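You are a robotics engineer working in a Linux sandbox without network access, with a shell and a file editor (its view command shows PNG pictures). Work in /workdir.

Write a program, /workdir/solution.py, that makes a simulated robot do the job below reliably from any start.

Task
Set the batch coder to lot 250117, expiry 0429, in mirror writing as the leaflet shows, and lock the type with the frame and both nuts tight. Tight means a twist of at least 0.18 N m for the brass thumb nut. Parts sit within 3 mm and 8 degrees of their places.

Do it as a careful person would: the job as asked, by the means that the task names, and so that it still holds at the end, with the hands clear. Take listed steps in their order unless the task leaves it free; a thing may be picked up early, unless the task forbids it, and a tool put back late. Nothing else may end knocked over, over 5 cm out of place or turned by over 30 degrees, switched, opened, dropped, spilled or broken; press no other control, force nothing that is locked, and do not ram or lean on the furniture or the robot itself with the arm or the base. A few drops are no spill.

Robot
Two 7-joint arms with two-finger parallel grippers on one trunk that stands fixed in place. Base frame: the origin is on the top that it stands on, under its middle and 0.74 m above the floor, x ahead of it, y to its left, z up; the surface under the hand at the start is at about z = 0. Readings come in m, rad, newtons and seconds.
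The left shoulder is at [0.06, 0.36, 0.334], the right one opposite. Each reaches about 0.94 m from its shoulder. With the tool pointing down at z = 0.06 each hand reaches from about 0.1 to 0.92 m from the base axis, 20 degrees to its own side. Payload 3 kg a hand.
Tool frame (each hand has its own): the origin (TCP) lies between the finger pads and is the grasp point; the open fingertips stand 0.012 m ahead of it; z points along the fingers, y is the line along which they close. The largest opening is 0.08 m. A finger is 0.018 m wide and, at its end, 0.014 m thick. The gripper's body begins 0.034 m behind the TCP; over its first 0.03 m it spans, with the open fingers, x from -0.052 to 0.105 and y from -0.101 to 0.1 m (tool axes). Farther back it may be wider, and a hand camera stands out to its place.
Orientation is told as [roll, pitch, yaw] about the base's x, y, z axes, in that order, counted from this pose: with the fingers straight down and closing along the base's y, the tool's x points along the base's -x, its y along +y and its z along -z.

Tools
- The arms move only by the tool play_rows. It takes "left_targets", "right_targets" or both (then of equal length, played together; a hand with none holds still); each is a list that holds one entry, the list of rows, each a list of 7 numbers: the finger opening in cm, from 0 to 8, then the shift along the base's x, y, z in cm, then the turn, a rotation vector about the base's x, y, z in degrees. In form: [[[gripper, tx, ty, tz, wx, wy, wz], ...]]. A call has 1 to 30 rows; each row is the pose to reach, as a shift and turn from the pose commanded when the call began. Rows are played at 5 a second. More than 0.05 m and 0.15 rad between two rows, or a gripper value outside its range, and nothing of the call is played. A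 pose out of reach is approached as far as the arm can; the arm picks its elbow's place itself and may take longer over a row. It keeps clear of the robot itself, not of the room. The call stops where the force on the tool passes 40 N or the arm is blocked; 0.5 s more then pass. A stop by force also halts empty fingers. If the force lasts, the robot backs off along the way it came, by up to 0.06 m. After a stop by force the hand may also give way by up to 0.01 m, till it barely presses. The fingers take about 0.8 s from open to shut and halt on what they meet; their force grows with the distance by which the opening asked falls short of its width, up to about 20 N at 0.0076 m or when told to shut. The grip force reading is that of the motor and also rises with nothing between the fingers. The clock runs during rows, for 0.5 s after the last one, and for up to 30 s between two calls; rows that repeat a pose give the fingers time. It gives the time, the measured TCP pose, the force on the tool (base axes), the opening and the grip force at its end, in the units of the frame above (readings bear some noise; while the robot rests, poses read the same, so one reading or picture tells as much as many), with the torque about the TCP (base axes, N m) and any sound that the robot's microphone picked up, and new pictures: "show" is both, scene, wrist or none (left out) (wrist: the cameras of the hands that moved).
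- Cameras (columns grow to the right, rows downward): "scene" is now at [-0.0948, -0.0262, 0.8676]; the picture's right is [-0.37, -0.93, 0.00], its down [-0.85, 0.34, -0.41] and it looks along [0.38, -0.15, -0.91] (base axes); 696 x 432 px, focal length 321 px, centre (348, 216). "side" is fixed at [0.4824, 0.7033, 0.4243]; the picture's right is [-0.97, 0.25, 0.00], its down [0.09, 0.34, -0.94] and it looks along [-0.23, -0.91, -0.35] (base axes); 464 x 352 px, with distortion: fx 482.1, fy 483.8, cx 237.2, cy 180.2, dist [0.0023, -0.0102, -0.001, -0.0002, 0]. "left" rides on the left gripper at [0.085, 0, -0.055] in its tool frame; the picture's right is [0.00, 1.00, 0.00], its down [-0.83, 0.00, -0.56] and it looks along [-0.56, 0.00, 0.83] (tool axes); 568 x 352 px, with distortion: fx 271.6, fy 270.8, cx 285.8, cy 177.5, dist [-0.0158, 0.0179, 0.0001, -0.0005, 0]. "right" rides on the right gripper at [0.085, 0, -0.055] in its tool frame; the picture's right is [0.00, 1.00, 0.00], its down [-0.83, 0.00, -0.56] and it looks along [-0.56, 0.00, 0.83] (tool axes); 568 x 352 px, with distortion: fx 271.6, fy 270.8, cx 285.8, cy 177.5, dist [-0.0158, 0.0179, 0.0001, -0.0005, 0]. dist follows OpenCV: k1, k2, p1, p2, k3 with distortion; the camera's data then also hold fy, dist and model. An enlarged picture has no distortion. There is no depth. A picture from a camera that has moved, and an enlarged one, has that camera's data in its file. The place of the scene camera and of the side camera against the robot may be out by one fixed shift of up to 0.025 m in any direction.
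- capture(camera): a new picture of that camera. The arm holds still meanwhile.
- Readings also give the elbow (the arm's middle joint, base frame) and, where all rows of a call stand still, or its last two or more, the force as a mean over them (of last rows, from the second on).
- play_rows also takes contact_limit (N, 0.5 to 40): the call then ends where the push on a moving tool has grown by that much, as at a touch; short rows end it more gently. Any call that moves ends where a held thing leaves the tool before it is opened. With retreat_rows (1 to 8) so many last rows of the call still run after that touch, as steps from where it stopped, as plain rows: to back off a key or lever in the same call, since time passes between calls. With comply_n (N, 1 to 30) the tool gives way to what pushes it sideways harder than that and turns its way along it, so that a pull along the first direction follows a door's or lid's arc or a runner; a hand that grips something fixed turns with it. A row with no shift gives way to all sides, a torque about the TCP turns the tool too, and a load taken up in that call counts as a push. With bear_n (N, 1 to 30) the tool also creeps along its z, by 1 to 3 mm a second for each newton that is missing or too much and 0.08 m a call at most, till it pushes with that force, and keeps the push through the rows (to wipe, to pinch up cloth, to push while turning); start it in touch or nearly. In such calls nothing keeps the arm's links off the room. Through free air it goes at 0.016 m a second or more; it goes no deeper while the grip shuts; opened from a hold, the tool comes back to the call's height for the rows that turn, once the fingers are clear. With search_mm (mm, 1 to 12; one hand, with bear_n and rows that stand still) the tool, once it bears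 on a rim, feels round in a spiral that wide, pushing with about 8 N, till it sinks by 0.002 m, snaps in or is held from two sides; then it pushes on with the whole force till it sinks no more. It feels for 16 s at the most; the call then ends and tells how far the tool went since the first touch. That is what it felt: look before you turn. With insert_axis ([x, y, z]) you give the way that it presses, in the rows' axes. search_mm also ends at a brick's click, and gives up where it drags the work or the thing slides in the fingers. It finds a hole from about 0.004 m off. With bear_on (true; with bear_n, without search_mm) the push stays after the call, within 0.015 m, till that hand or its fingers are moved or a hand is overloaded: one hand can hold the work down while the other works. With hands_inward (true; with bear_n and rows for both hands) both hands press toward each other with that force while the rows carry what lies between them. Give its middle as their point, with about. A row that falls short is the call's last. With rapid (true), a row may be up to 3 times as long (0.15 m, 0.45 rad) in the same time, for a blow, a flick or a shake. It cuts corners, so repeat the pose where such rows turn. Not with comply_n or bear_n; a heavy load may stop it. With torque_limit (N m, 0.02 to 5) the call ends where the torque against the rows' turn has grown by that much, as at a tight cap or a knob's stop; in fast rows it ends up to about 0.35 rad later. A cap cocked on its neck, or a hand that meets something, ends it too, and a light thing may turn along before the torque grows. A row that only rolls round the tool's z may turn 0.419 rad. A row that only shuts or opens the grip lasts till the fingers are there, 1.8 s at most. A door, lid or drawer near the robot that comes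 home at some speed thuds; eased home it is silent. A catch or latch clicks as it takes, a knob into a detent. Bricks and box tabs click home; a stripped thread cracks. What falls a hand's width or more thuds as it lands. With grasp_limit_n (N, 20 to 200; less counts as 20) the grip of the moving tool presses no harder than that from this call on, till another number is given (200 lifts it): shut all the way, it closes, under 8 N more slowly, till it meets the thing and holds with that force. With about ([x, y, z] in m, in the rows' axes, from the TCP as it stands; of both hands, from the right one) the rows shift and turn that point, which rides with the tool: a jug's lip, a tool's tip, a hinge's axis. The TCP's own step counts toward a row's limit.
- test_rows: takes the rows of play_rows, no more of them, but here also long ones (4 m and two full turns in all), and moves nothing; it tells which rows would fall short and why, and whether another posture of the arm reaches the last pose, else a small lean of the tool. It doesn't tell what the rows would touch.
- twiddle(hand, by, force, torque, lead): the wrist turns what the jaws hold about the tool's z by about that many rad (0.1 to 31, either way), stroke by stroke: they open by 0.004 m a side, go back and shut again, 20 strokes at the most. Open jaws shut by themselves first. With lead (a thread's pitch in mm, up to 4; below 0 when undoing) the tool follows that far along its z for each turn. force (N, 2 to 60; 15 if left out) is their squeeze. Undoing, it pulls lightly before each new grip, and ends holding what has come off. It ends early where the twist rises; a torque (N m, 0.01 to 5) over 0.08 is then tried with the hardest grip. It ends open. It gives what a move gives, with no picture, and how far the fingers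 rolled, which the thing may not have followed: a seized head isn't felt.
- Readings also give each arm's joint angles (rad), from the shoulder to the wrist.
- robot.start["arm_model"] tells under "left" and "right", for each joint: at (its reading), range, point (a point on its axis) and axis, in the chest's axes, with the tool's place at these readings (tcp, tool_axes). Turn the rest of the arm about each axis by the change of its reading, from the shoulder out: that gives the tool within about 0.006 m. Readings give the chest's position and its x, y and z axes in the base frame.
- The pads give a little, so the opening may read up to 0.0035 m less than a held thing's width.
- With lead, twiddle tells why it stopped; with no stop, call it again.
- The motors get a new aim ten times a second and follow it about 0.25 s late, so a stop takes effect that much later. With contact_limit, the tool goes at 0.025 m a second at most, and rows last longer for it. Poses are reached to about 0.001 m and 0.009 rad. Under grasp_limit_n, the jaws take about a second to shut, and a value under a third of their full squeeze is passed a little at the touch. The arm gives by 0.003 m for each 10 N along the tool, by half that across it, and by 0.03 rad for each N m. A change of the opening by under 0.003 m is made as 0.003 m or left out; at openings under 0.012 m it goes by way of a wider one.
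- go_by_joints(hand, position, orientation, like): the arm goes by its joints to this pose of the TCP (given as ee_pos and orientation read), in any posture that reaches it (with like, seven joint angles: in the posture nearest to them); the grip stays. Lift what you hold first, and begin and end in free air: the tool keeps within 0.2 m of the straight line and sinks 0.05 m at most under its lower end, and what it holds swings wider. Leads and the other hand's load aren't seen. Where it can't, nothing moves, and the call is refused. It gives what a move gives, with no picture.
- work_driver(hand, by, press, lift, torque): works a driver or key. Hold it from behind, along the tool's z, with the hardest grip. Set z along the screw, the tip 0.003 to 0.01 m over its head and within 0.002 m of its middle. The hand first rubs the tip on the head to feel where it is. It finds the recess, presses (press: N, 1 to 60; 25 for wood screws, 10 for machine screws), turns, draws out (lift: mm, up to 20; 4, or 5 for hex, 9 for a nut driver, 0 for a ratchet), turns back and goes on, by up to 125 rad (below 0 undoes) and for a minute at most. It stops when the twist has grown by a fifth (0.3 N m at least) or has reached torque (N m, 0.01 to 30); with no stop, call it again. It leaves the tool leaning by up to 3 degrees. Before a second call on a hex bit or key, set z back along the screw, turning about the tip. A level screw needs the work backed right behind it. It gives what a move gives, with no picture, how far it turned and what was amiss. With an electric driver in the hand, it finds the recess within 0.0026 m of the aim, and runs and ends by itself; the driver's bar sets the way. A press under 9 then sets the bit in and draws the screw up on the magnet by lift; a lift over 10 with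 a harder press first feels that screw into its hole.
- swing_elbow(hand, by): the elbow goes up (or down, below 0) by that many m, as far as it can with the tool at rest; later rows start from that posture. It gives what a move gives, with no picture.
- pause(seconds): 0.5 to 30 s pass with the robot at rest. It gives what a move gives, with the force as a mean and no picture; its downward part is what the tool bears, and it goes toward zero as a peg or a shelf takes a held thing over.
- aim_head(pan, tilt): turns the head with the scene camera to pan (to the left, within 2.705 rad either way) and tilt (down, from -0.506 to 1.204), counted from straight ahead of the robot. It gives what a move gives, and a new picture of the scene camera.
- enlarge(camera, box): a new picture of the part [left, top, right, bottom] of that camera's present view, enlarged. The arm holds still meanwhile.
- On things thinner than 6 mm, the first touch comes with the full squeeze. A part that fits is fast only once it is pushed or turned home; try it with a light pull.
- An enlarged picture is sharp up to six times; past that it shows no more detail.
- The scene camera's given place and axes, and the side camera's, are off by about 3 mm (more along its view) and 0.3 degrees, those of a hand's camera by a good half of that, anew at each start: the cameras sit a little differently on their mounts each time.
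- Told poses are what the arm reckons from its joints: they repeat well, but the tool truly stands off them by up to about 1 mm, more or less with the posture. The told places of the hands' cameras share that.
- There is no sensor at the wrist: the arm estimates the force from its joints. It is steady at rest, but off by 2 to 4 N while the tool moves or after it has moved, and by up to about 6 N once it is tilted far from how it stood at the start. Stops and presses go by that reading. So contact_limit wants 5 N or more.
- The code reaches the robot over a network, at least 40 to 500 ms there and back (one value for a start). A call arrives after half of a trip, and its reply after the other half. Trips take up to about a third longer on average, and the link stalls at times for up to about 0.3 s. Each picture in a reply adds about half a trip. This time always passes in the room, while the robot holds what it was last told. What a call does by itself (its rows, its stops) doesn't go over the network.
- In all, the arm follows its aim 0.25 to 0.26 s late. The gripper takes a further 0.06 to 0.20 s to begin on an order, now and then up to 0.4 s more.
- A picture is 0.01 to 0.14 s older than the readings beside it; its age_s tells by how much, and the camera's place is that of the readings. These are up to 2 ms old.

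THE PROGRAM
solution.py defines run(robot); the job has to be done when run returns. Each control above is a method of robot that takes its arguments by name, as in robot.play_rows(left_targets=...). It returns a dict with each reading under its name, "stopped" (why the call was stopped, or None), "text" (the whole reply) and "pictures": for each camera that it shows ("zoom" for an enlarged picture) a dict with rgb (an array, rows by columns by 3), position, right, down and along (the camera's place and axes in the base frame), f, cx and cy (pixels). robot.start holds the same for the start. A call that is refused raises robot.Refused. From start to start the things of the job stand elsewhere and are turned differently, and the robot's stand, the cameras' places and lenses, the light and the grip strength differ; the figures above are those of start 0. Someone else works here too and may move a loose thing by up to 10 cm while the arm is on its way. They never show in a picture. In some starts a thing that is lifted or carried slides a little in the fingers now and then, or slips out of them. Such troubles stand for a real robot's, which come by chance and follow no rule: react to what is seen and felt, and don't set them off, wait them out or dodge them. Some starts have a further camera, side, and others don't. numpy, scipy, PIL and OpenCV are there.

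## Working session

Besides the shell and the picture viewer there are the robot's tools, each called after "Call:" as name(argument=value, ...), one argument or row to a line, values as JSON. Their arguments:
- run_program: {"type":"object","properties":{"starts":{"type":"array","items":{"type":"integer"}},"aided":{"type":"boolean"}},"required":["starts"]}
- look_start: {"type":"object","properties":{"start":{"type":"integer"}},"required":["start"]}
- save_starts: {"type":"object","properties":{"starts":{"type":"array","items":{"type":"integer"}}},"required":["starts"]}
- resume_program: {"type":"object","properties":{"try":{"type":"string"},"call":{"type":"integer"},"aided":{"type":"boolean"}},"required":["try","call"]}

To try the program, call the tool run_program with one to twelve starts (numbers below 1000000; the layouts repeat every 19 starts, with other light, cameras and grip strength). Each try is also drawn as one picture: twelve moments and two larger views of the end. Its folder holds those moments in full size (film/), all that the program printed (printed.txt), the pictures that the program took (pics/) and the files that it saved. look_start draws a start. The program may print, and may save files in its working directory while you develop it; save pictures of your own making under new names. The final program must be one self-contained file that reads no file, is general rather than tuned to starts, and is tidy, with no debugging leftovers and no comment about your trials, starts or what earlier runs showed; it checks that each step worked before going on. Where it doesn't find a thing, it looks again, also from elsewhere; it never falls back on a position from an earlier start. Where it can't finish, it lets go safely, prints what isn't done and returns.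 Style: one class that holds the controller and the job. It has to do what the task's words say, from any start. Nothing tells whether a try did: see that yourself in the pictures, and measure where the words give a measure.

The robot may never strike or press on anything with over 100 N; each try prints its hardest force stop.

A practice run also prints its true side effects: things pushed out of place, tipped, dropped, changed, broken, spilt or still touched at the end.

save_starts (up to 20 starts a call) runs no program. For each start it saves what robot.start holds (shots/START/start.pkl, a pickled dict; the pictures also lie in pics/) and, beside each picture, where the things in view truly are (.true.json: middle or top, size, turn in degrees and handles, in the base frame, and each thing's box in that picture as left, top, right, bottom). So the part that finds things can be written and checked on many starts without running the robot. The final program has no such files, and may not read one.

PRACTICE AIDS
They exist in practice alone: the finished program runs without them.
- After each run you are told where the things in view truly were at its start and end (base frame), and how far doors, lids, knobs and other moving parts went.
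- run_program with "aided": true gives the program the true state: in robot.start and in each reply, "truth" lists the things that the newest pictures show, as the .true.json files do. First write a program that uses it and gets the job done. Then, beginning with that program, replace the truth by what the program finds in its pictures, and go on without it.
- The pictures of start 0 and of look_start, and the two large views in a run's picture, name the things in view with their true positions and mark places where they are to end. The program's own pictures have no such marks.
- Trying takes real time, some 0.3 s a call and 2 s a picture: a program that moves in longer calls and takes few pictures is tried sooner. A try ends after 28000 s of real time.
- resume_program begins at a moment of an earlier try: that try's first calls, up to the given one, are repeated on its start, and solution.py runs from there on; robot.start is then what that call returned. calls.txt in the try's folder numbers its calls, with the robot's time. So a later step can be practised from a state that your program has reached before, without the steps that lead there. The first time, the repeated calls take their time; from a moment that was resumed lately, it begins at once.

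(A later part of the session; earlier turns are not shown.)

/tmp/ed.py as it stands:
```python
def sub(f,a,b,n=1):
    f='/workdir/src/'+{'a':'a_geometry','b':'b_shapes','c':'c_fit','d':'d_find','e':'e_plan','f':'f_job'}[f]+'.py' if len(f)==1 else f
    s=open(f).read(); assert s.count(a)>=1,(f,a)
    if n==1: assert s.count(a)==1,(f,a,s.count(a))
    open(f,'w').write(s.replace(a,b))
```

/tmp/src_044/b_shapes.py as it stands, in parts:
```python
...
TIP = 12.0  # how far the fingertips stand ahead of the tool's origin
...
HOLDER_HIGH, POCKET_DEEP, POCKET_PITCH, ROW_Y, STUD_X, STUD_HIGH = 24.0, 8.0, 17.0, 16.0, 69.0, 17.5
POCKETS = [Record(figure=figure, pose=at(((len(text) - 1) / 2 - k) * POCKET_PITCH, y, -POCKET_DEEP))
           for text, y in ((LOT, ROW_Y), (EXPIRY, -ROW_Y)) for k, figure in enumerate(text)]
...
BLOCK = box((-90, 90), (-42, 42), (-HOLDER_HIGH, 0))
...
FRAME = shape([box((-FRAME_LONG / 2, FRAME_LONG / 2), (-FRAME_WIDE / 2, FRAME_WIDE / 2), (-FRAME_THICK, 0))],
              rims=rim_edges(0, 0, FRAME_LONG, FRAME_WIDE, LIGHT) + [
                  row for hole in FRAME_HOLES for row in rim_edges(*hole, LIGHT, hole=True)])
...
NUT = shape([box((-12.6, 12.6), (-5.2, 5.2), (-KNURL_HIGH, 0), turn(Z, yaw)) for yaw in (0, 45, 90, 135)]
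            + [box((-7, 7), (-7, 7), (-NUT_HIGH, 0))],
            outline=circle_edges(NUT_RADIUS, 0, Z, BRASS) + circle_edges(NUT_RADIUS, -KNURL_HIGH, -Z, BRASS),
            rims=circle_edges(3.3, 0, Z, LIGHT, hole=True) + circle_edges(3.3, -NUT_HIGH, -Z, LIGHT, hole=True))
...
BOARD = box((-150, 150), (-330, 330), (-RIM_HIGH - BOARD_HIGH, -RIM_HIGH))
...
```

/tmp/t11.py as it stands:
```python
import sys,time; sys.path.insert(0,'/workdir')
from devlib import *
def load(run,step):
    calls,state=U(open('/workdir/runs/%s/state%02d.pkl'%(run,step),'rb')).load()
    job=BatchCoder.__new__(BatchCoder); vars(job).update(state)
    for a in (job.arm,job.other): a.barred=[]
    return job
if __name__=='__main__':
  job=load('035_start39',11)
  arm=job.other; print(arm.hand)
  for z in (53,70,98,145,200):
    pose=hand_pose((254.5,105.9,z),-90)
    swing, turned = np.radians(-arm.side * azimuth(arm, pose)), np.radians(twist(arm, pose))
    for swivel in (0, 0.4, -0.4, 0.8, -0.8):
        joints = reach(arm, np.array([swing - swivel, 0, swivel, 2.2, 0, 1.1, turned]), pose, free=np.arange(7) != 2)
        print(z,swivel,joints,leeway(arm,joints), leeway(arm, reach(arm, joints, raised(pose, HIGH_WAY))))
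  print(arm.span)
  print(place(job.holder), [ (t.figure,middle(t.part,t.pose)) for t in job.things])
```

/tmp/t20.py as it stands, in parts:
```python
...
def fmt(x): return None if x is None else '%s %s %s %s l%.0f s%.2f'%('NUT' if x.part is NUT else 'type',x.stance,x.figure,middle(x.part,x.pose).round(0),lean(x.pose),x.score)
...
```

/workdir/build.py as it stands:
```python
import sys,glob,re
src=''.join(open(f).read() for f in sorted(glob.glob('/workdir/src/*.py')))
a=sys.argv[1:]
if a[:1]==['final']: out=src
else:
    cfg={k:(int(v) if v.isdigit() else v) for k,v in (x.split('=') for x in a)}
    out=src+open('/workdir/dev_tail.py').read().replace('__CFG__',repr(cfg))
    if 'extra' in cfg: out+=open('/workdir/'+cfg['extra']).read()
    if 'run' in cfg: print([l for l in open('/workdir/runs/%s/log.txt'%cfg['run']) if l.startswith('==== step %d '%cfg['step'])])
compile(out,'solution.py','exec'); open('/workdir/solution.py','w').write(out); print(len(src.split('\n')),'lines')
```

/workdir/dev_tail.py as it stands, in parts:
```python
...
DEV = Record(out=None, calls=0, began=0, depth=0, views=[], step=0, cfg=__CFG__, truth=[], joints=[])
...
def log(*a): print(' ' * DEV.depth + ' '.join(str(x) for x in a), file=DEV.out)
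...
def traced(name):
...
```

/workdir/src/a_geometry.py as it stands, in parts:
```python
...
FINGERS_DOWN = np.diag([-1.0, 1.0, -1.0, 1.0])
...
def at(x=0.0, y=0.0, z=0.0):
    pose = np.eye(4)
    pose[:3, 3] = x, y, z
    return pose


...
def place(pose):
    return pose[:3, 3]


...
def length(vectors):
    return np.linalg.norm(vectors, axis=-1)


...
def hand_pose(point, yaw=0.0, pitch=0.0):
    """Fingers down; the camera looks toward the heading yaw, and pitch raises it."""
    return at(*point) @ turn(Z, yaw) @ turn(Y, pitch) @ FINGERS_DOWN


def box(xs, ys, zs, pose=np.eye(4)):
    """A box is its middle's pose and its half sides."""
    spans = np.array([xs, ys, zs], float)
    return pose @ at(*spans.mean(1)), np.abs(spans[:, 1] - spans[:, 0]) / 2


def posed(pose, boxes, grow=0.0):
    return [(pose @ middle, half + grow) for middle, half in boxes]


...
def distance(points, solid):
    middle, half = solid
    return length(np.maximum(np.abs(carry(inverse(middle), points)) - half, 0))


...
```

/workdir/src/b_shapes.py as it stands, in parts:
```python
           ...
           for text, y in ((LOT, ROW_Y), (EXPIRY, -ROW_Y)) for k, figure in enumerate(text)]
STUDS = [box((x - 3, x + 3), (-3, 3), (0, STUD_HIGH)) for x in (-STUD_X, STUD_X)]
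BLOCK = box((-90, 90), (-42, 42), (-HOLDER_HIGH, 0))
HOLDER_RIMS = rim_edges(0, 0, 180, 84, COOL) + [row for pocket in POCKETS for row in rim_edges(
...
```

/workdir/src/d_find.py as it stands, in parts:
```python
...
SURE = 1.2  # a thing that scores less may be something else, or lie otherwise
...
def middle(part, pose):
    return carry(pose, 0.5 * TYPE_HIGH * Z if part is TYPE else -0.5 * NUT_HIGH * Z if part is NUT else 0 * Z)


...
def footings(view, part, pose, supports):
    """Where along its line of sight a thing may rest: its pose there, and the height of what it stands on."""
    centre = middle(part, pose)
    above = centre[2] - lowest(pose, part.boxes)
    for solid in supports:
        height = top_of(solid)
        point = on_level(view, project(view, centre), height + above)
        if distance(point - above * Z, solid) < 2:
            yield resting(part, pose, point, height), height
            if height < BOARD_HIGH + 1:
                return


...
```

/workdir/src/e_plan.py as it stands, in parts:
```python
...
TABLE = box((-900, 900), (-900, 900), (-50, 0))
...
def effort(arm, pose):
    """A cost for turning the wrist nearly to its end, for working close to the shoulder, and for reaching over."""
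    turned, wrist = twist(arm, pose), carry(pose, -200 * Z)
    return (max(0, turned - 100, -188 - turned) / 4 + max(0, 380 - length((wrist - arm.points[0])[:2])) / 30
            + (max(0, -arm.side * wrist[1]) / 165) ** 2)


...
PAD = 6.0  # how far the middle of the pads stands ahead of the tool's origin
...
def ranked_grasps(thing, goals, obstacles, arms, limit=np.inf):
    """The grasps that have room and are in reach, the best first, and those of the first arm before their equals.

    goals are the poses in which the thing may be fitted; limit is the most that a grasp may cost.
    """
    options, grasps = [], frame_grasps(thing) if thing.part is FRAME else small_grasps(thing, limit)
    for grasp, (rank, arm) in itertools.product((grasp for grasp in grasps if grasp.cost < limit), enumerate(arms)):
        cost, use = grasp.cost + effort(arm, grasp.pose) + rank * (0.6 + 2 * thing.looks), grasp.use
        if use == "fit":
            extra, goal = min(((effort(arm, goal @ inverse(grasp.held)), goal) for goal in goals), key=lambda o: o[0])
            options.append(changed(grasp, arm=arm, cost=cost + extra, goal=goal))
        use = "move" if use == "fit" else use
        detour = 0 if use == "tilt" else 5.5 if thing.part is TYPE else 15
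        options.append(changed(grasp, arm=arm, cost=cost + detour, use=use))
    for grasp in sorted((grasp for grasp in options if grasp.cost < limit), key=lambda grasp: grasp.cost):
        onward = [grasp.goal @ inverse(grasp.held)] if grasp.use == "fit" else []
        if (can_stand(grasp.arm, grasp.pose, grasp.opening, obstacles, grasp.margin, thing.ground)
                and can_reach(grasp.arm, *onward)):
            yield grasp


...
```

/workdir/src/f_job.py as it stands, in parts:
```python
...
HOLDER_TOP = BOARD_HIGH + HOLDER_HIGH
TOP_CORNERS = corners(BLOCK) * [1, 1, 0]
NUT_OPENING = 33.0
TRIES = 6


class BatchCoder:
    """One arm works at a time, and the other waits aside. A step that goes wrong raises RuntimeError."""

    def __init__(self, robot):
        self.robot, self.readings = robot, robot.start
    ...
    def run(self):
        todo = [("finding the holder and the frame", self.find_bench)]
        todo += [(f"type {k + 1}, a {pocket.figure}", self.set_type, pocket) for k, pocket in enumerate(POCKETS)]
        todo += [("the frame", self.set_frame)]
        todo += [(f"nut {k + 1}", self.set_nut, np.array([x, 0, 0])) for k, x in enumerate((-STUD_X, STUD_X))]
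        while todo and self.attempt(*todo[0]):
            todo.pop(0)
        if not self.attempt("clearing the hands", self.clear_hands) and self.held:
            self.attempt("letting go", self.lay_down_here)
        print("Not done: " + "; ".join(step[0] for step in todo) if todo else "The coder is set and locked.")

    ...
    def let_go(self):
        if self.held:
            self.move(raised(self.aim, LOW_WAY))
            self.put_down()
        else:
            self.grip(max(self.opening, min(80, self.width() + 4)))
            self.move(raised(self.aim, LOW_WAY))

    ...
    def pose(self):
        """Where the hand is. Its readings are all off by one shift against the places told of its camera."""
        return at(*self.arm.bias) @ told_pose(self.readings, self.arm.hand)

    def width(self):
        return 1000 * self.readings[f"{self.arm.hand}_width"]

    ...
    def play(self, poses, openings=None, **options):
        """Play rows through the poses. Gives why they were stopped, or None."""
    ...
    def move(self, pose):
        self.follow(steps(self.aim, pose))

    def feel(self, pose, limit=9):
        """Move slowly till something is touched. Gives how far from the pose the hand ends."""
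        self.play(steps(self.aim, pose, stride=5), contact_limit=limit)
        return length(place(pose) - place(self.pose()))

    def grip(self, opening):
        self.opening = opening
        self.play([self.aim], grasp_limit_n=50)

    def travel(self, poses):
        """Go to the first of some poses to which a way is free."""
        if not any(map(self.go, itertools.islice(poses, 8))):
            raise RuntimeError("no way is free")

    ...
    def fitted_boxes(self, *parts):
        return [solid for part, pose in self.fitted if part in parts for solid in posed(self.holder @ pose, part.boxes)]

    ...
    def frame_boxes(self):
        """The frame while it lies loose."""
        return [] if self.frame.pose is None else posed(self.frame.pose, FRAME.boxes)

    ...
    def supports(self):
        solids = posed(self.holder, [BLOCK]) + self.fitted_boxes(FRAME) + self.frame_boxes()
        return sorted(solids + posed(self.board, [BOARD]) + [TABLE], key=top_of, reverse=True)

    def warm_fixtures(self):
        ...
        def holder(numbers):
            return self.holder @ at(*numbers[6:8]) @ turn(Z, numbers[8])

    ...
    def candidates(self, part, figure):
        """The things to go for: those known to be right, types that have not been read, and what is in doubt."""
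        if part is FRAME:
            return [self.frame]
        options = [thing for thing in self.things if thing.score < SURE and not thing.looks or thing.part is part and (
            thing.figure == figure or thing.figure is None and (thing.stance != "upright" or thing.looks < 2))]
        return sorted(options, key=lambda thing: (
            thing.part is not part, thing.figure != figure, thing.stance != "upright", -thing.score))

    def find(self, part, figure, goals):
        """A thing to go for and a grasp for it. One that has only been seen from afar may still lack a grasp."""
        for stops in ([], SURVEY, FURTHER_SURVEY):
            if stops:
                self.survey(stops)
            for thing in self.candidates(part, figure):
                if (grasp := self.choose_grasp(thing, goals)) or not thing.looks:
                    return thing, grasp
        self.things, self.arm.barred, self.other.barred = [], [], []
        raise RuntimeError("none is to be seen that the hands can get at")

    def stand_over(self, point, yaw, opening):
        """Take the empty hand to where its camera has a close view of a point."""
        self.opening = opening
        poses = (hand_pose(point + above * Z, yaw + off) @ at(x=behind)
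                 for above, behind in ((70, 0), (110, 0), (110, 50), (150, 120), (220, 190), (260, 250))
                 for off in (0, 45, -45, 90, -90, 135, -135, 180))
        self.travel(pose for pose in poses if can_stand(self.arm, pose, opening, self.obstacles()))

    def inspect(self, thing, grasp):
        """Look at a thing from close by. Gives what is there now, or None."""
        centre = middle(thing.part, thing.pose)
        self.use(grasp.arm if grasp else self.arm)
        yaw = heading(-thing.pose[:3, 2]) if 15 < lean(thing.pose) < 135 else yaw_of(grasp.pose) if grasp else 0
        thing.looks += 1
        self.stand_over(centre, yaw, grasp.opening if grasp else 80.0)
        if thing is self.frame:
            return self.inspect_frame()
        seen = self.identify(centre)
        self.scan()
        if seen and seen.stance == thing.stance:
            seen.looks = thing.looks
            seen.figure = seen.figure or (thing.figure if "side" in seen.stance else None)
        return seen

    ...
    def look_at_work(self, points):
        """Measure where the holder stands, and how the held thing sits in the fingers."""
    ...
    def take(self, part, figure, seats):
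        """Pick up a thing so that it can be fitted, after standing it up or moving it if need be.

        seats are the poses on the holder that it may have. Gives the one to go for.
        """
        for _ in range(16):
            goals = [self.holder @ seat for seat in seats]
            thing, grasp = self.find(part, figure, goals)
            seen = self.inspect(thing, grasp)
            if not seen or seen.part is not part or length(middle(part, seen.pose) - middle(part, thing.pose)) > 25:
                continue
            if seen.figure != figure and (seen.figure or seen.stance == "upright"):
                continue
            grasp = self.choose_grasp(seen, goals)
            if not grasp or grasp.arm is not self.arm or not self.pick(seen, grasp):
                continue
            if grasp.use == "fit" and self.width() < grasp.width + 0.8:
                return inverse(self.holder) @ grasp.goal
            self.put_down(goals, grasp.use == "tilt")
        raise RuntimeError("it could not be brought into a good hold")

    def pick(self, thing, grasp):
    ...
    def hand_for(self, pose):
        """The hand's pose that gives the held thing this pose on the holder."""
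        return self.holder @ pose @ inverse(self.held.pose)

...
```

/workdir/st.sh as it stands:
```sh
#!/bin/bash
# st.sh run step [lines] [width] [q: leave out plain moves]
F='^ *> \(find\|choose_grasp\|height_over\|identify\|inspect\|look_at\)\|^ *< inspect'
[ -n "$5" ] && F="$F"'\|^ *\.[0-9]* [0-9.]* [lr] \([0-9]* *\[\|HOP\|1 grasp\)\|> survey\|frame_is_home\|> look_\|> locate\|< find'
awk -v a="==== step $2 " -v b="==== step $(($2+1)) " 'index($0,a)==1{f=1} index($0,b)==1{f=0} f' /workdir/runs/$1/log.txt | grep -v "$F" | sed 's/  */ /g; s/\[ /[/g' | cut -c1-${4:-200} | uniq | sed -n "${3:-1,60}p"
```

View /workdir/v/m.png

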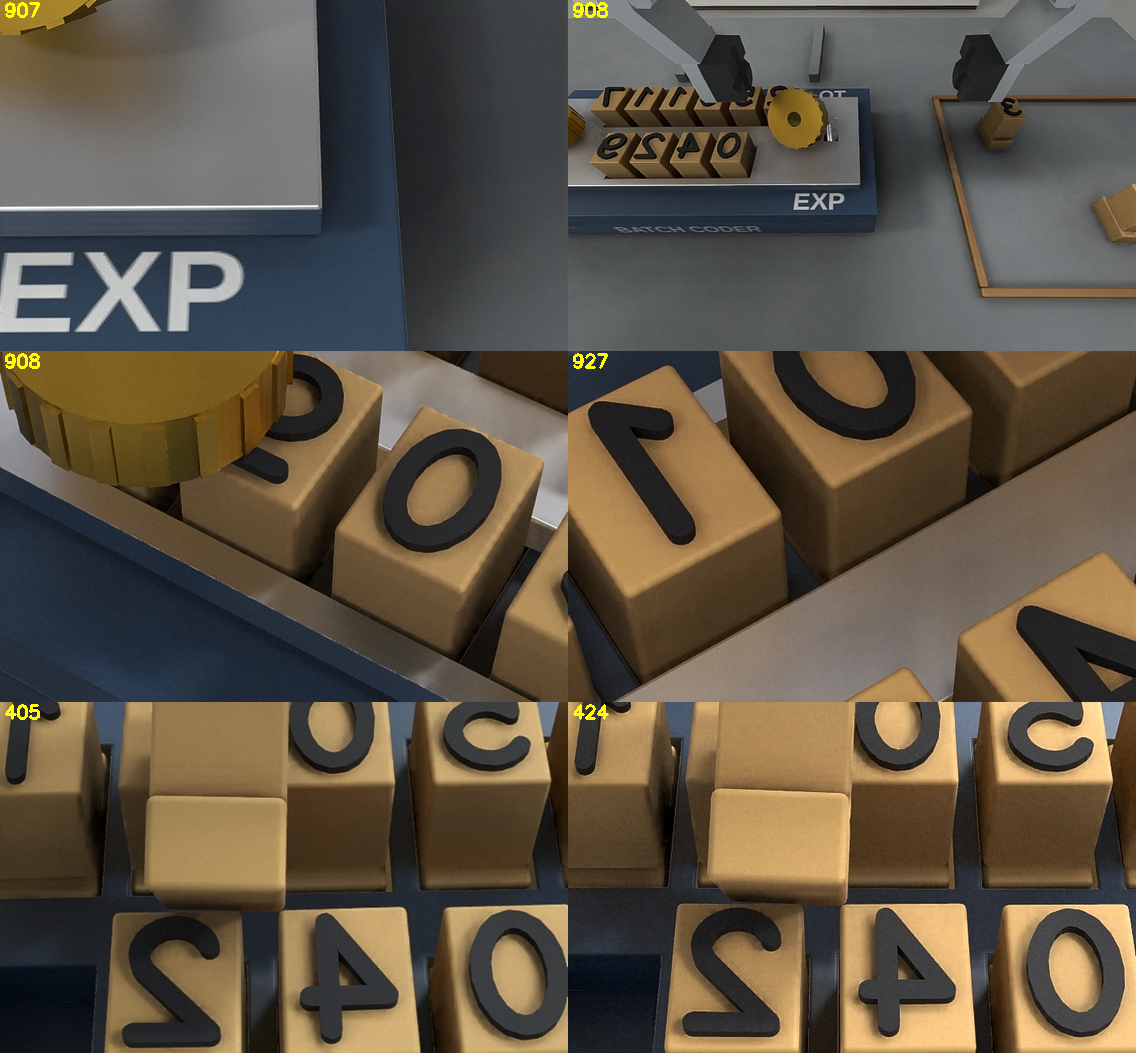

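```bash
cd /workdir; for r in runs/04[12]*/; do awk '/==== step 13/{f=1} f' $r/log.txt | grep "< height_over" | tr -s ' ' | tr '\n' ' '; echo; done; cat /tmp/ed.py; cat /tmp/t20.py; for f in runs/0{35,36,37,38,39,40,41,42,43}*/log.txt; do awk -v F=$f '/< pick True/{t=last} /^ *\.[0-9]+ [0-9.]+ [lr] /{last=$2} /slipped out/{if(!d){print F, last-t}; d=1} /recover/{d=0}' $f; done
```

```text
 < height_over -6.21  < height_over -6.05 
 < height_over -5.75  < height_over -6.48 
 < height_over -6.44  < height_over -5.40 
 < height_over -5.85  < height_over -5.54 

 < height_over -6.49  < height_over -5.92 

 < height_over -5.91  < height_over -6.77 
def sub(f,a,b,n=1):
    f='/workdir/src/'+{'a':'a_geometry','b':'b_shapes','c':'c_fit','d':'d_find','e':'e_plan','f':'f_job'}[f]+'.py' if len(f)==1 else f
    s=open(f).read(); assert s.count(a)>=1,(f,a)
    if n==1: assert s.count(a)==1,(f,a,s.count(a))
    open(f,'w').write(s.replace(a,b))
import sys; sys.path.insert(0,'/workdir'); sys.path.insert(0,'/tmp')
from t11 import *
import re,devlib
def fmt(x): return None if x is None else '%s %s %s %s l%.0f s%.2f'%('NUT' if x.part is NUT else 'type',x.stance,x.figure,middle(x.part,x.pose).round(0),lean(x.pose),x.score)
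for run in sys.argv[1:]:
  d=run_dir(run); V=pickle.load(open(d+'/views.pkl','rb')); F=sorted(glob.glob(d+'/pics/*zoom.png'),key=lambda f:int(f.split('/')[-1].split('_')[0])); call=0; n=0; T=0
  L=open(d+'/log.txt').read().split('\n'); used=set()
  for i,l in enumerate(L):
    if l.startswith('==== step'):
        step=int(l.split()[2]); job=load(run,max(step,2))
    m=re.match(r' *\.(\d+) ',l)
    if m: call=int(m[1])
    m=re.match(r' *> identify \[(.*)\]',l)
    if m:
        point=np.array(m[1].split(),float); old=L[i+1].strip() if '< identify' in L[i+1] else 'None s0>'
        ks=[k for k,v in enumerate(V) if v.n>call and length(project(v,point)-v.size/2)<60 and v.focal[0]>400 and k not in used]
        if not ks: continue
        k=ks[0]; used.add(k); olds=float(old.split(' s')[-1][:-1])
        if olds>1.25 and n%6: n+=1; continue
        v=V[k]; v.rgb=cv2.imread(F[k-len(V)])[:,:,::-1].copy(); v.smooth=cv2.GaussianBlur(np.float32(v.rgb),(0,0),0.7)
        known=job.warm_fixtures()+[s for t in job.things if length((middle(t.part,t.pose)-point)[:2])>16 for s in posed(t.pose,t.part.boxes,1)]
        t0=time.time(); t=recognise(v,point,job.supports(),known); n+=1; T=max(T,time.time()-t0)
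        if (t is None)!=(olds==0) or t and (abs(t.score-olds)>0.04 or t.stance not in old):
            print(run[4:],v.n,re.sub(r' +',' ',re.sub(r' y-?\d+ z-?\d+| g[\d.]+','',old[12:-1])),'=>',fmt(t))
  print(run,n,'slowest %.1fs'%T)
runs/035_start19/log.txt 6.8
runs/035_start47/log.txt 2.7
runs/037_start47/log.txt 1.3
runs/038_start36/log.txt 1.9
runs/039_start21/log.txt 2.7
runs/039_start27/log.txt 3.5
runs/041_start40/log.txt 4.7
runs/042_start24/log.txt 3
runs/043_start49/log.txt 3.9awk: fatal: cannot open file `runs/036*/log.txt' for reading: No such file or directory
```

```bash
cd /workdir; cp -r src /tmp/src_045; python3 - <<'E'
exec(open('/tmp/ed.py').read())
sub('f','''        solids = posed(self.holder, [BLOCK]) + self.fitted_boxes(FRAME) + self.frame_boxes()
        return sorted(solids + posed(self.board, [BOARD]) + [TABLE], key=top_of, reverse=True)
''','''        """What a loose thing may stand on. One that has slipped may have fallen into a pocket or onto a stud."""
        rests = [pocket.pose for pocket in POCKETS[len(self.fitted):]] + [at(*stud + THREAD_HIGH * Z) for stud in STUD_PLACES]
        solids = posed(self.holder, [BLOCK] + [box((-1, 1), (-1, 1), (-1, 0), rest) for rest in rests])
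        solids += self.fitted_boxes(FRAME) + self.frame_boxes() + posed(self.board, [BOARD]) + [TABLE]
        return sorted(solids, key=top_of, reverse=True)
''')
sub('b','''STUDS = [box((x - 3, x + 3), (-3, 3), (0, STUD_HIGH)) for x in (-STUD_X, STUD_X)]
''','''STUD_PLACES, THREAD_HIGH = [-STUD_X * X, STUD_X * X], 11.5  # a nut slides down a stud to where the thread begins
STUDS = [box((-3, 3), (-3, 3), (0, STUD_HIGH), at(*stud)) for stud in STUD_PLACES]
''')
sub('f','''self.set_nut, np.array([x, 0, 0])) for k, x in enumerate((-STUD_X, STUD_X))]''','''self.set_nut, stud) for k, stud in enumerate(STUD_PLACES)]''')
sub('d','''        if distance(point - above * Z, solid) < 2:
''','''        if distance(point - above * Z, solid) < 2 and all(distance(point, other) for other in supports):
''')
sub('f','''                    return thing, grasp
        self.things, self.arm.barred, self.other.barred = [], [], []
        raise RuntimeError("none is to be seen that the hands can get at")
''','''                    return thing, grasp
        return None, None
''')
sub('f','''            thing, grasp = self.find(part, figure, goals)
            seen''','''            thing, grasp = self.find(part, figure, goals)
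            if not thing:
                break
            seen''')
sub('f','''        raise RuntimeError("it could not be brought into a good hold")
''','''        self.things, self.arm.barred, self.other.barred = [], [], []
        if part is not FRAME and self.fitted:
            self.comb()
        raise RuntimeError("none is to be seen that can be brought into a good hold")

    def comb(self):
        """Pinch along just over the set types, where a fallen part cannot be told from them, and take it off."""
        for x in (0, 30, -30, 60, -60, 15, -15, 45, -45):
            self.opening = 80.0
            poses = (self.holder @ hand_pose((x, 0, STUD_HIGH + TIP + 23), yaw) for yaw in (0, 180))
            self.travel(sorted(poses, key=lambda pose: effort(self.arm, pose)))
            self.feel(at(z=-20) @ self.aim)
            self.grip(0)
            if self.width() > 6:
                stand_in = Record(part=NUT, figure=None)
                self.held = Record(thing=stand_in, pose=at(z=PAD) @ FINGERS_DOWN, width=self.width(),
                                   opening=min(80, self.width() + 12), pitch=0)
                self.let_go()
                self.things = []
                return
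''')
E
cat > x8.py <<'E'
# forced drops at chosen places: into the pocket, on the tops of the set types, on the stud
DEV.rng=None
DEV.drops={3:['seat13'],5:['seat45'],7:['top'],9:['seat25'],10:['top'],11:['top'],13:['seat4','top'],14:['seat25','top']}
_bring=BatchCoder.bring
def bring(self,seat,high,low,points):
    if DEV.rng is None: DEV.rng=np.random.default_rng(int(abs(self.holder[1,3])*100))
    if not DEV.drops.get(DEV.step): return _bring(self,seat,high,low,points)
    kind=DEV.drops[DEV.step].pop(0); nut=self.held.thing.part is NUT
    if kind=='top':
        k=DEV.rng.integers(min(len(self.fitted),10)); p=place(POCKETS[k].pose)[:2]+DEV.rng.uniform(-6,6,2)
        self.travel([self.hand_for(at(*p-place(seat)[:2],12 if nut else 36)@seat)])
    else:
        h=float(kind[4:])
        if h<=low: _bring(self,seat,high,low,points)
        else:
            self.travel([self.hand_for(at(z=high)@seat)])
            if h<high:
                self.look_at_work(TOP_CORNERS); self.move(self.hand_for(at(z=h)@seat))
    log('X drop',kind,fmt(self.pose()@self.held.pose))
    w=self.width(); self.held=None; self.grip(w+8); self.play([self.aim]*5)
    raise RuntimeError('X dropped')
BatchCoder.bring=bring
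traced('comb')
_att=BatchCoder.attempt
def att(self,*a):
    try: r=_att(self,*a)
    except TimeoutError: r=False
    if not r:
        log('X FAILED STEP'); print('failed',a[0]); DEV.began=DEV.calls; DEV.cfg['last']=0
        try: self.let_go()
        except Exception: pass
    return True
BatchCoder.attempt=att
E
python3 build.py extra=x8.py most=700; python3 /tmp/t20.py 043_start31 043_start49 | tail -30
```

```text
1694 lines
043_start31 47 slowest 1.3s
start49 1176 NUT on its head None [342.2 32.8 37.6] l179 s1.17 => NUT upright None [342.  31.  38.] l1 s1.14
start49 1289 on its narrow side None [349.9 30.3 18.4] l98 s1.14 => type on its wide side None [345.  16.  38.] l90 s1.07
start49 1451 NUT upright None [ 399.9 -220.4 13.2] l0 s1.32 => NUT upright None [ 399. -220.   14.] l1 s1.37
start49 1482  => type on its narrow side None [ 305. -118.   20.] l92 s1.02
start49 1498  => NUT on its wide side None [314. -96.  47.] l69 s1.04
start49 1500  => NUT on its wide side None [314. -96.  46.] l69 s1.05
start49 1523 on its narrow side None [310. -98.9 41.3] l102 s1.00 => NUT upright None [310. -97.  44.] l38 s1.22
043_start49 97 slowest 2.7s
```

Call:
run_program(
  starts=[33,26],
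)

```text
start 33: the program ran to its end; ended at 600 s after 477 calls; force stops 0; side effects: none; picture: runs/046_start33/film.png
truly, at the start (base frame, m): blue type holder middle [0.32, -0.02, 0.029], turned -90.0 degrees; figure zero type middle [0.429, 0.201, 0.021], turned 47.0 degrees; figure zero type middle [0.484, 0.147, 0.021], turned 131.0 degrees; figure one type middle [0.345, 0.149, 0.021], turned -85.0 degrees; figure one type middle [0.206, 0.298, 0.021], turned 27.0 degrees; figure two type middle [0.28, 0.222, 0.021], turned 77.0 degrees; figure two type middle [0.283, 0.293, 0.021], turned 147.0 degrees; figure four type middle [0.483, -0.168, 0.021], turned -113.0 degrees; figure five type middle [0.418, -0.306, 0.021], turned 99.0 degrees; figure seven type middle [0.274, -0.295, 0.021], turned 87.0 degrees; figure nine type middle [0.246, -0.136, 0.021], turned 115.0 degrees; locking frame middle [0.435, -0.02, 0.019], turned -90.0 degrees; brass thumb nut middle [0.396, 0.15, 0.014], turned -90.0 degrees; brass thumb nut middle [0.407, -0.141, 0.014], turned -170.0 degrees; coder leaflet middle [0.625, -0.02, 0.133], turned -90.0 degrees; figure three type middle [0.345, -0.189, 0.021], turned -88.0 degrees
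truly, at the end (base frame, m): blue type holder middle [0.32, -0.02, 0.029], turned -90.0 degrees; figure zero type middle [0.336, -0.029, 0.037], turned -89.0 degrees; figure zero type middle [0.484, 0.147, 0.021], turned 131.0 degrees; figure one type middle [0.44, -0.215, 0.021], turned -120.0 degrees; figure one type middle [0.336, -0.011, 0.037], turned -90.0 degrees; figure two type middle [0.28, 0.222, 0.021], turned 77.0 degrees; figure two type middle [0.336, -0.063, 0.037], turned -90.0 degrees; figure four type middle [0.483, -0.168, 0.021], turned -113.0 degrees; figure five type middle [0.336, -0.045, 0.037], turned -90.0 degrees; figure seven type middle [0.274, -0.295, 0.021], turned 87.0 degrees; figure nine type middle [0.246, -0.136, 0.021], turned 115.0 degrees; locking frame middle [0.435, -0.02, 0.019], turned -90.0 degrees; brass thumb nut middle [0.396, 0.15, 0.014], turned -90.0 degrees; brass thumb nut middle [0.407, -0.141, 0.014], turned -170.0 degrees; figure three type middle [0.345, -0.189, 0.021], turned -88.0 degrees; figure eight type middle [0.285, -0.235, 0.021], turned -93.0 degrees
Trouble with type 2, a 5: X dropped
Trouble with type 4, a 1: X dropped
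Trouble with type 4, a 1: it met something over the holder
Trouble with type 4, a 1: it met something over the holder
Trouble with type 4, a 1: it met something over the holder
Trouble with type 4, a 1: it met something over the holder
Trouble with type 4, a 1: it met something over the holder
failed type 4, a 1
The coder is set and locked.

start 26: the program ran to its end; ended at 743 s after 511 calls; force stops 0; side effects: none; picture: runs/046_start26/film.png
truly, at the start (base frame, m): blue type holder middle [0.31, 0.072, 0.029], turned -90.0 degrees; figure zero type middle [0.418, 0.312, 0.021], turned -148.0 degrees; figure zero type middle [0.384, 0.265, 0.021], turned -161.0 degrees; figure one type middle [0.476, 0.08, 0.021], turned 161.0 degrees; figure one type middle [0.223, 0.156, 0.021], turned 107.0 degrees; figure two type middle [0.211, 0.325, 0.021], turned 110.0 degrees; figure two type middle [0.202, 0.242, 0.021], turned -62.0 degrees; figure four type middle [0.395, -0.13, 0.021], turned -161.0 degrees; figure five type middle [0.477, -0.178, 0.021], turned 8.0 degrees; figure seven type middle [0.205, -0.247, 0.021], turned -80.0 degrees; figure nine type middle [0.203, -0.001, 0.021], turned 110.0 degrees; locking frame middle [0.425, 0.073, 0.019], turned -90.0 degrees; brass thumb nut middle [0.443, 0.244, 0.014], turned 158.0 degrees; brass thumb nut middle [0.421, -0.052, 0.014], turned -103.0 degrees; coder leaflet middle [0.616, 0.079, 0.133], turned -89.0 degrees; figure three type middle [0.336, -0.097, 0.021], turned -88.0 degrees
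truly, at the end (base frame, m): blue type holder middle [0.31, 0.072, 0.029], turned -90.0 degrees; figure zero type middle [0.326, 0.064, 0.037], turned -90.0 degrees; figure zero type middle [0.385, 0.265, 0.021], turned -161.0 degrees; figure one type middle [0.432, -0.182, 0.021], turned -120.0 degrees; figure one type middle [0.327, 0.081, 0.037], turned -90.0 degrees; figure two type middle [0.326, 0.03, 0.037], turned -90.0 degrees; figure two type middle [0.202, 0.242, 0.021], turned -62.0 degrees; figure four type middle [0.395, -0.13, 0.021], turned -161.0 degrees; figure five type middle [0.327, 0.046, 0.037], turned -90.0 degrees; figure seven type middle [0.205, -0.247, 0.021], turned -80.0 degrees; figure nine type middle [0.203, -0.001, 0.021], turned 110.0 degrees; locking frame middle [0.425, 0.073, 0.019], turned -90.0 degrees; brass thumb nut middle [0.443, 0.244, 0.014], turned 158.0 degrees; brass thumb nut middle [0.421, -0.052, 0.014], turned -103.0 degrees; figure three type middle [0.336, -0.097, 0.021], turned -88.0 degrees; figure eight type middle [0.276, -0.143, 0.021], turned -93.0 degrees
Trouble with type 2, a 5: X dropped
Trouble with type 4, a 1: X dropped
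Trouble with type 4, a 1: it met something over the holder
Trouble with type 4, a 1: it met something over the holder
Trouble with type 4, a 1: it met something over the holder
Trouble with type 4, a 1: it met something over the holder
Trouble with type 4, a 1: it met something over the holder
failed type 4, a 1
The coder is set and locked.
```

```bash
cd /workdir; ./st.sh 046_start33 3 1,30 150 q;  ./st.sh 046_start33 5 1,40 150 q; ./st.sh 046_start26 5 1,22 150 q
```

```text
==== step 3 type 2, a 5 after call 99 cpu 11 23:30:09
 < choose_grasp <fit right H[418.4 -306.1 36.3] y-81.1 p0.0 o34 c0.6>
 < identify <upright 5 [418.7 -305.8 19.8] y99 z-93 l0 g8.00708 s1.64>
< choose_grasp <fit right H[418.7 -305.9 36.3] y-81.4 p0.0 o34 c0.6>
> pick <upright 5 [418.7 -305.8 19.8] y99 z-93 l0 g8.00708 s1.64> <fit right H[418.7 -305.9 36.3] y-81.4 p0.0 o34 c0.6>
 .107 131.6 r 7 contac=9 [418.2 -306.2 37. ] [0.1 0. -81.7] F [-0.9, -1.0, 1.2] Tz 0.0 w 34.2 0.1 q3 -0.2 q7 72 
< pick True
 held 112 TYPE P[336. -45.5 69.1] y-90.5 l0.3 moved [0.4 -0.01 0.21 0.01 -0. 0.04] share 1.00
 fit 112 HOLDER P[320.3 -19.2 31.9] y-90.1 l0.1 moved [-0.27 -0.03 -0.5 0.05 0.04 0.16] share 1.00
.114 142.4 r 3 contac=9 [336.2 -44.5 66.6] [0. 0. 89.8] F [0.2, -0.7, 2.2] Tz 0.03 w 16.2 31.8 q3 -0.0 q7 -42 
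 held 115 TYPE P[336.6 -44.1 36.5] y-90.1 l0.1 moved [-0.71 0.03 -0.23 0.03 -0. 0.09] share 0.92
 fit 115 HOLDER P[320.3 -19.7 32.2] y-90.2 l0.0 moved [0.46 0.03 0.34 -0.01 0.01 -0.12] share 0.94
X drop seat13 P[336.4 -44. 36.6] y-90.1 l0.0
> recover
 < identify <on its wide side None [335.1 -51.3 38.3] y174 z-92 l90 g32 s1.16>
 < choose_grasp <tilt left H[334.7 -62.6 47.5] y-91.9 p46.0 o35 c2.2>
 < identify <upright 5 [335.6 -45.1 35.5] y-90 z92 l0 g24 s1.55>
< choose_grasp <fit left H[335.6 -45. 52. ] y-90.5 p0.0 o34 c0.2>
> pick <upright 5 [335.6 -45.1 35.5] y-90 z92 l0 g24 s1.55> <fit left H[335.6 -45. 52. ] y-90.5 p0.0 o34 c0.2>
 .161 205.9 l 7 contac=9 [336.4 -45.1 51.7] [0.1 -0.1 -90.5] F [-1.3, 0.8, 1.0] Tz 0.14 w 35.1 0.0 q3 0.2 q7 -25 
< pick True
 held 166 TYPE P[334.9 -46. 69. ] y-90.0 l0.3 moved [0.15 -0.22 0.12 -0.01 0. 0.05] share 0.78
 fit 166 HOLDER P[319.7 -20.1 31.9] y-90.0 l0.1 moved [-0.36 0.86 -0.1 0.05 -0. -0.03] share 0.98
.168 212.3 l 3 contac=9 [337.4 -45.6 65.5] [0.1 -0.1 -89.9] F [-0.4, -1.6, -0.7] Tz 0.21 w 16.2 31.8 q3 0.2 q7 -26 
 held 169 TYPE P[336.5 -45.5 37.6] y-89.8 l0.2 moved [-0.24 0.05 0.22 -0.03 0. 0.08] share 1.00
 fit 169 HOLDER P[319.4 -19.8 32.2] y-89.9 l0.1 moved [-0.26 -0.32 0.33 0.1 0.02 0.08] share 0.97
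.171 219.2 l 3 bear_n=8 search=3 [335.7 -44.9 51.9] [0.5 -0.6 -90. ] F [0.9, -0.4, -0.4] Tz 0.12 w 16.2 31.7 q3 0.2 q7 -25 row 3 (left hand): it sank 
< height_over -0.46
> release 19.70 30
read 174 5 0.91 
==== step 5 type 4, a 1 after call 195 cpu 21 23:33:06
 < choose_grasp <fit right H[204.7 297.8 36.8] y-174.9 p0.0 o30 c8.6>
 < identify <upright 1 [206.5 298.6 20.3] y27 z-159 l0 g8.00683 s1.65>
< choose_grasp <fit right H[206.4 298.6 36.8] y-175.1 p0.0 o37 c6.0>
> pick <upright 1 [206.5 298.6 20.3] y27 z-159 l0 g8.00683 s1.65> <fit right H[206.4 298.6 36.8] y-175.1 p0.0 o37 c6.0>
 .205 276.2 r 8 contac=9 [205.7 298.3 37.5] [0. 0. -175.] F [-0.8, 1.4, 2.7] Tz 0.06 w 37.6 0.0 q3 0.5 q7 -90 
< pick True
> put_down [P[335.7 -11.4 24.3] y-89.9 l0.0] False
 .210 284.9 r 4 contac=7 [440.4 -216. 38.1] [0.2 0.1 60.1] F [0.2, -1.1, 0.6] Tz -0.09 w 19.3 31.9 q3 0.1 q7 -36 
 > release 29.20 45
 < choose_grasp <fit right H[440.9 -215.1 37. ] y60.0 p0.0 o34 c0.0>
 < identify <upright 1 [441. -215. 19.6] y-99 z74 l1 g8.00683 s1.62>
< choose_grasp <fit right H[441. -214.9 36.1] y81.1 p0.0 o34 c0.0>
> pick <upright 1 [441. -215. 19.6] y-99 z74 l1 g8.00683 s1.62> <fit right H[441. -214.9 36.1] y81.1 p0.0 o34 c0.0>
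 .220 295.8 r 7 contac=9 [440.8 -215.5 36.5] [0. -0.1 80.9] F [-0.2, -1.3, 4.2] Tz 0.07 w 34.4 0.2 q3 0.0 q7 -57 
< pick True
X drop seat45 P[336.1 -10.6 68.8] y-89.9 l0.3
> recover
 < identify <on its wide side None [334.8 -17.6 38. ] y173 z-93 l90 g32 s1.15>
 < choose_grasp <fit right H[345.9 148.6 36.1] y94.7 p0.0 o34 c0.8>
 < identify <upright 1 [345.3 149.7 19.7] y-85 z91 l1 g8.00462 s1.60>
< choose_grasp <fit right H[345.3 149.9 36.2] y94.9 p0.0 o34 c0.8>
> pick <upright 1 [345.3 149.7 19.7] y-85 z91 l1 g8.00462 s1.60> <fit right H[345.3 149.9 36.2] y94.9 p0.0 o34 c0.8>
 .266 354.0 r 7 contac=9 [344.9 149.1 37.1] [0.1 -0.1 94.7] F [-0.3, 0.5, 3.1] Tz 0.1 w 33.8 0.0 q3 0.3 q7 -20 
< pick True
 held 271 TYPE P[335.2 -11.4 69. ] y-89.9 l0.2 moved [-0.53 0.04 0.32 -0.02 -0. -0.04] share 1.00
 fit 271 HOLDER P[320.3 -18.9 31.9] y-90.1 l0.1 moved [-1.4 1.2 -0.06 0.05 -0.03 -0.11] share 0.93
.273 361.3 r 3 contac=9 [336.2 -10.3 78.9] [-0.1 -0.1 90.1] F [-1.7, -1.0, 1.9] Tz 0.04 w 16.2 32.4 q3 0.4 q7 -27 row 3 (right hand): the force on the
> recover
 > put_down
 .277 366.4 r 4 contac=7 [440. -215.8 38. ] [0.1 0.1 59.9] F [-0.3, -0.8, 3.6] Tz 0.02 w 16.2 32.2 q3 0.1 q7 -32 
 > release 29.20 45
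 < choose_grasp <fit right H[440.8 -214.9 37. ] y60.0 p0.0 o34 c0.0>
 < identify <upright 1 [440.4 -215.6 19.7] y-120 z50 l1 g8.00575 s1.62>
< choose_grasp <fit right H[440.5 -215.5 36.2] y59.5 p0.0 o34 c0.0>
> pick <upright 1 [440.4 -215.6 19.7] y-120 z50 l1 g8.00575 s1.62> <fit right H[440.5 -215.5 36.2] y59.5 p0.0 o34 c0.0>
 .315 410.7 r 7 contac=9 [440.3 -215.9 37.5] [0. -0.3 59.8] F [-1.7, 0.7, 2.2] Tz 0.03 w 34.0 0.1 q3 0.1 q7 -31 
< pick True
 held 320 TYPE P[334.6 -11.5 69.3] y-89.8 l0.2 moved [0.06 0.09 0.1 -0.01 -0. -0.02] share 1.00
 fit 320 HOLDER P[320.2 -19.3 32. ] y-90.1 l0.0 moved [-1.01 1.14 -0.03 -0.01 0.01 -0.17] share 0.94
==== step 5 type 4, a 1 after call 217 cpu 21 23:34:24
 < choose_grasp <fit right H[222.2 156.1 36.7] y-94.6 p0.0 o37 c5.7>
 < identify <upright 1 [223.1 155.1 20. ] y107 z-94 l0 g8.00796 s1.65>
< choose_grasp <fit right H[223.1 155.1 36.5] y-94.9 p0.0 o37 c5.0>
> pick <upright 1 [223.1 155.1 20. ] y107 z-94 l0 g8.00796 s1.65> <fit right H[223.1 155.1 36.5] y-94.9 p0.0 o37 c5.0>
 .230 350.5 r 8 contac=9 [222.7 156.5 38. ] [0. 0. -95.] F [-1.2, -1.0, 0.8] Tz -0.05 w 37.2 0.1 q3 0.1 q7 -190 
< pick True
> put_down [P[326. 81.4 24.2] y-89.6 l0.0] False
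 .235 361.9 r 4 contac=7 [431.3 -181.1 39. ] [0. -0.1 59.8] F [-1.4, 0.0, 0.2] Tz -0.06 w 19.4 31.3 q3 -0.5 q7 -63 
 > release 29.20 45
 < choose_grasp <fit right H[431.9 -182.6 37. ] y60.0 p0.0 o34 c0.2>
 < identify <upright 1 [432.1 -181.5 19.5] y-99 z60 l1 g8.00796 s1.63>
< choose_grasp <fit right H[432.2 -181.4 36. ] y80.8 p0.0 o34 c0.2>
> pick <upright 1 [432.1 -181.5 19.5] y-99 z60 l1 g8.00796 s1.63> <fit right H[432.2 -181.4 36. ] y80.8 p0.0 o34 c0.2>
 .248 379.2 r 7 contac=9 [432.2 -180.7 37.5] [0.1 0. 81. ] F [-1.8, -0.8, 0.7] Tz -0.02 w 34.4 0.1 q3 -0.0 q7 -58 
< pick True
X drop seat45 P[325.7 81.6 69. ] y-89.8 l0.2
> recover
 < identify <upright 1 [325.1 80.2 35.9] y-90 z68 l5 g24 s1.61>
 < choose_grasp <fit right H[476.7 78.2 37.1] y-18.8 p0.0 o34 c0.5>
 < identify <upright 1 [476.4 79.1 19.7] y161 z-22 l0 g8.00898 s1.65>
< choose_grasp <fit right H[476.4 79.1 36.2] y-18.8 p0.0 o34 c0.5>
```

```bash
cd /workdir; for f in runs/0{38,39,40,41,42,44}*/log.txt; do echo $f $(grep -c "< identify" $f) $(grep "< identify" $f | grep -c " g\(2[2-9]\|[34][0-9]\)") slips $(grep -c "^> recover" $f); done; grep "< identify" runs/0{38,39,40,41,42,44}*/log.txt | grep " g\(2[2-9]\|[34][0-9]\)" | sed 's/  */ /g' | cut -c6-130 | head -40
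```

```text
runs/038_start36/log.txt 35 0 slips 2
runs/038_start54/log.txt 22 0 slips 10
runs/039_start21/log.txt 38 0 slips 5
runs/039_start25/log.txt 30 0 slips 0
runs/039_start27/log.txt 36 0 slips 2
runs/039_start73/log.txt 32 0 slips 1
runs/040_start1/log.txt 19 0 slips 0
runs/040_start21/log.txt 21 0 slips 0
runs/041_start22/log.txt 27 0 slips 0
runs/041_start29/log.txt 30 0 slips 0
runs/041_start32/log.txt 33 0 slips 1
runs/041_start40/log.txt 41 0 slips 1
runs/042_start24/log.txt 28 0 slips 6
runs/042_start26/log.txt 30 0 slips 0
runs/042_start30/log.txt 0 0 slips 5
runs/042_start42/log.txt 29 0 slips 0
runs/044_start26/log.txt 14 0 slips 13
runs/044_start30/log.txt 14 0 slips 6
```

```bash
cd /workdir; python3 - <<'E'
exec(open('/tmp/ed.py').read())
sub('f','''box((-1, 1), (-1, 1), (-1, 0), rest)''','''box((-2, 2), (-2, 2), (-1, 0), rest)''')
sub('f','''        """The things to go for: those known to be right, types that have not been read, and what is in doubt."""
        if part is FRAME:
            return [self.frame]
        options = [thing for thing in self.things if thing.score < SURE and not thing.looks or thing.part is part and (
            thing.figure == figure or thing.figure is None and (thing.stance != "upright" or thing.looks < 2))]
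        return sorted(options, key=lambda thing: (
            thing.part is not part, thing.figure != figure, thing.stance != "upright", -thing.score))
''','''        """The things to go for: what lies on the holder, what is or may be right, and what is in doubt."""
        if part is FRAME:
            return [self.frame]
        options = [thing for thing in self.things if thing.score < SURE and not thing.looks or thing.part is part and (
            thing.figure == figure or thing.figure is None and (thing.stance != "upright" or thing.looks < 2))]
        options.sort(key=lambda thing: (
            thing.part is not part, thing.figure != figure, thing.stance != "upright", -thing.score))
        return [thing for thing in self.things if on_holder(thing) and thing.looks < 4] + options
''')
sub('f','''        if seen and seen.stance == thing.stance:
            seen.looks = thing.looks
            seen.figure = seen.figure or (thing.figure if "side" in seen.stance else None)
''','''        if seen:
            seen.looks = thing.looks
            if seen.stance == thing.stance and "side" in seen.stance:
                seen.figure = seen.figure or thing.figure
''')
sub('f','''            if not seen or seen.part is not part or length(middle(part, seen.pose) - middle(part, thing.pose)) > 25:
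                continue
            if seen.figure != figure and (seen.figure or seen.stance == "upright"):
                continue
''','''            if not seen or length(middle(seen.part, seen.pose) - middle(thing.part, thing.pose)) > 25:
                continue
            if seen.part is not part or seen.figure != figure and (seen.figure or seen.stance == "upright"):
                if not on_holder(seen):
                    continue
                goals = []
''')
sub('f','''NUT_OPENING = 33.0
TRIES = 6

''','''NUT_OPENING = 33.0
TRIES = 6


def on_holder(thing):
    return thing.ground > HOLDER_TOP - POCKET_DEEP - 1

''')
sub('e','''        if use == "fit":
            extra''','''        if use == "fit" and goals:
            extra''')
E
python3 build.py extra=x8.py most=700; grep -n "looks" src/*.py | cut -c1-170
```

```text
1702 lines
src/a_geometry.py:106:    """Fingers down; the camera looks toward the heading yaw, and pitch raises it."""
src/d_find.py:79:# How a thing may lie: the part, its tilt, the turn after which it looks the same, and how unlikely that is.
src/d_find.py:234:    return Record(part=part, stance=stance_of(guess), pose=pose, ground=ground, figure=figure, score=score, looks=0)
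src/e_plan.py:297:        cost, use = grasp.cost + effort(arm, grasp.pose) + rank * (0.6 + 2 * thing.looks), grasp.use
src/f_job.py:310:        self.frame = Record(part=FRAME, stance="upright", pose=pose, ground=ground, figure=None, score=share, looks=0)
src/f_job.py:373:        options = [thing for thing in self.things if thing.score < SURE and not thing.looks or thing.part is part and (
src/f_job.py:374:            thing.figure == figure or thing.figure is None and (thing.stance != "upright" or thing.looks < 2))]
src/f_job.py:377:        return [thing for thing in self.things if on_holder(thing) and thing.looks < 4] + options
src/f_job.py:385:                if (grasp := self.choose_grasp(thing, goals)) or not thing.looks:
src/f_job.py:402:        thing.looks += 1
src/f_job.py:409:            seen.looks = thing.looks
src/f_job.py:539:                                looks=0)
```

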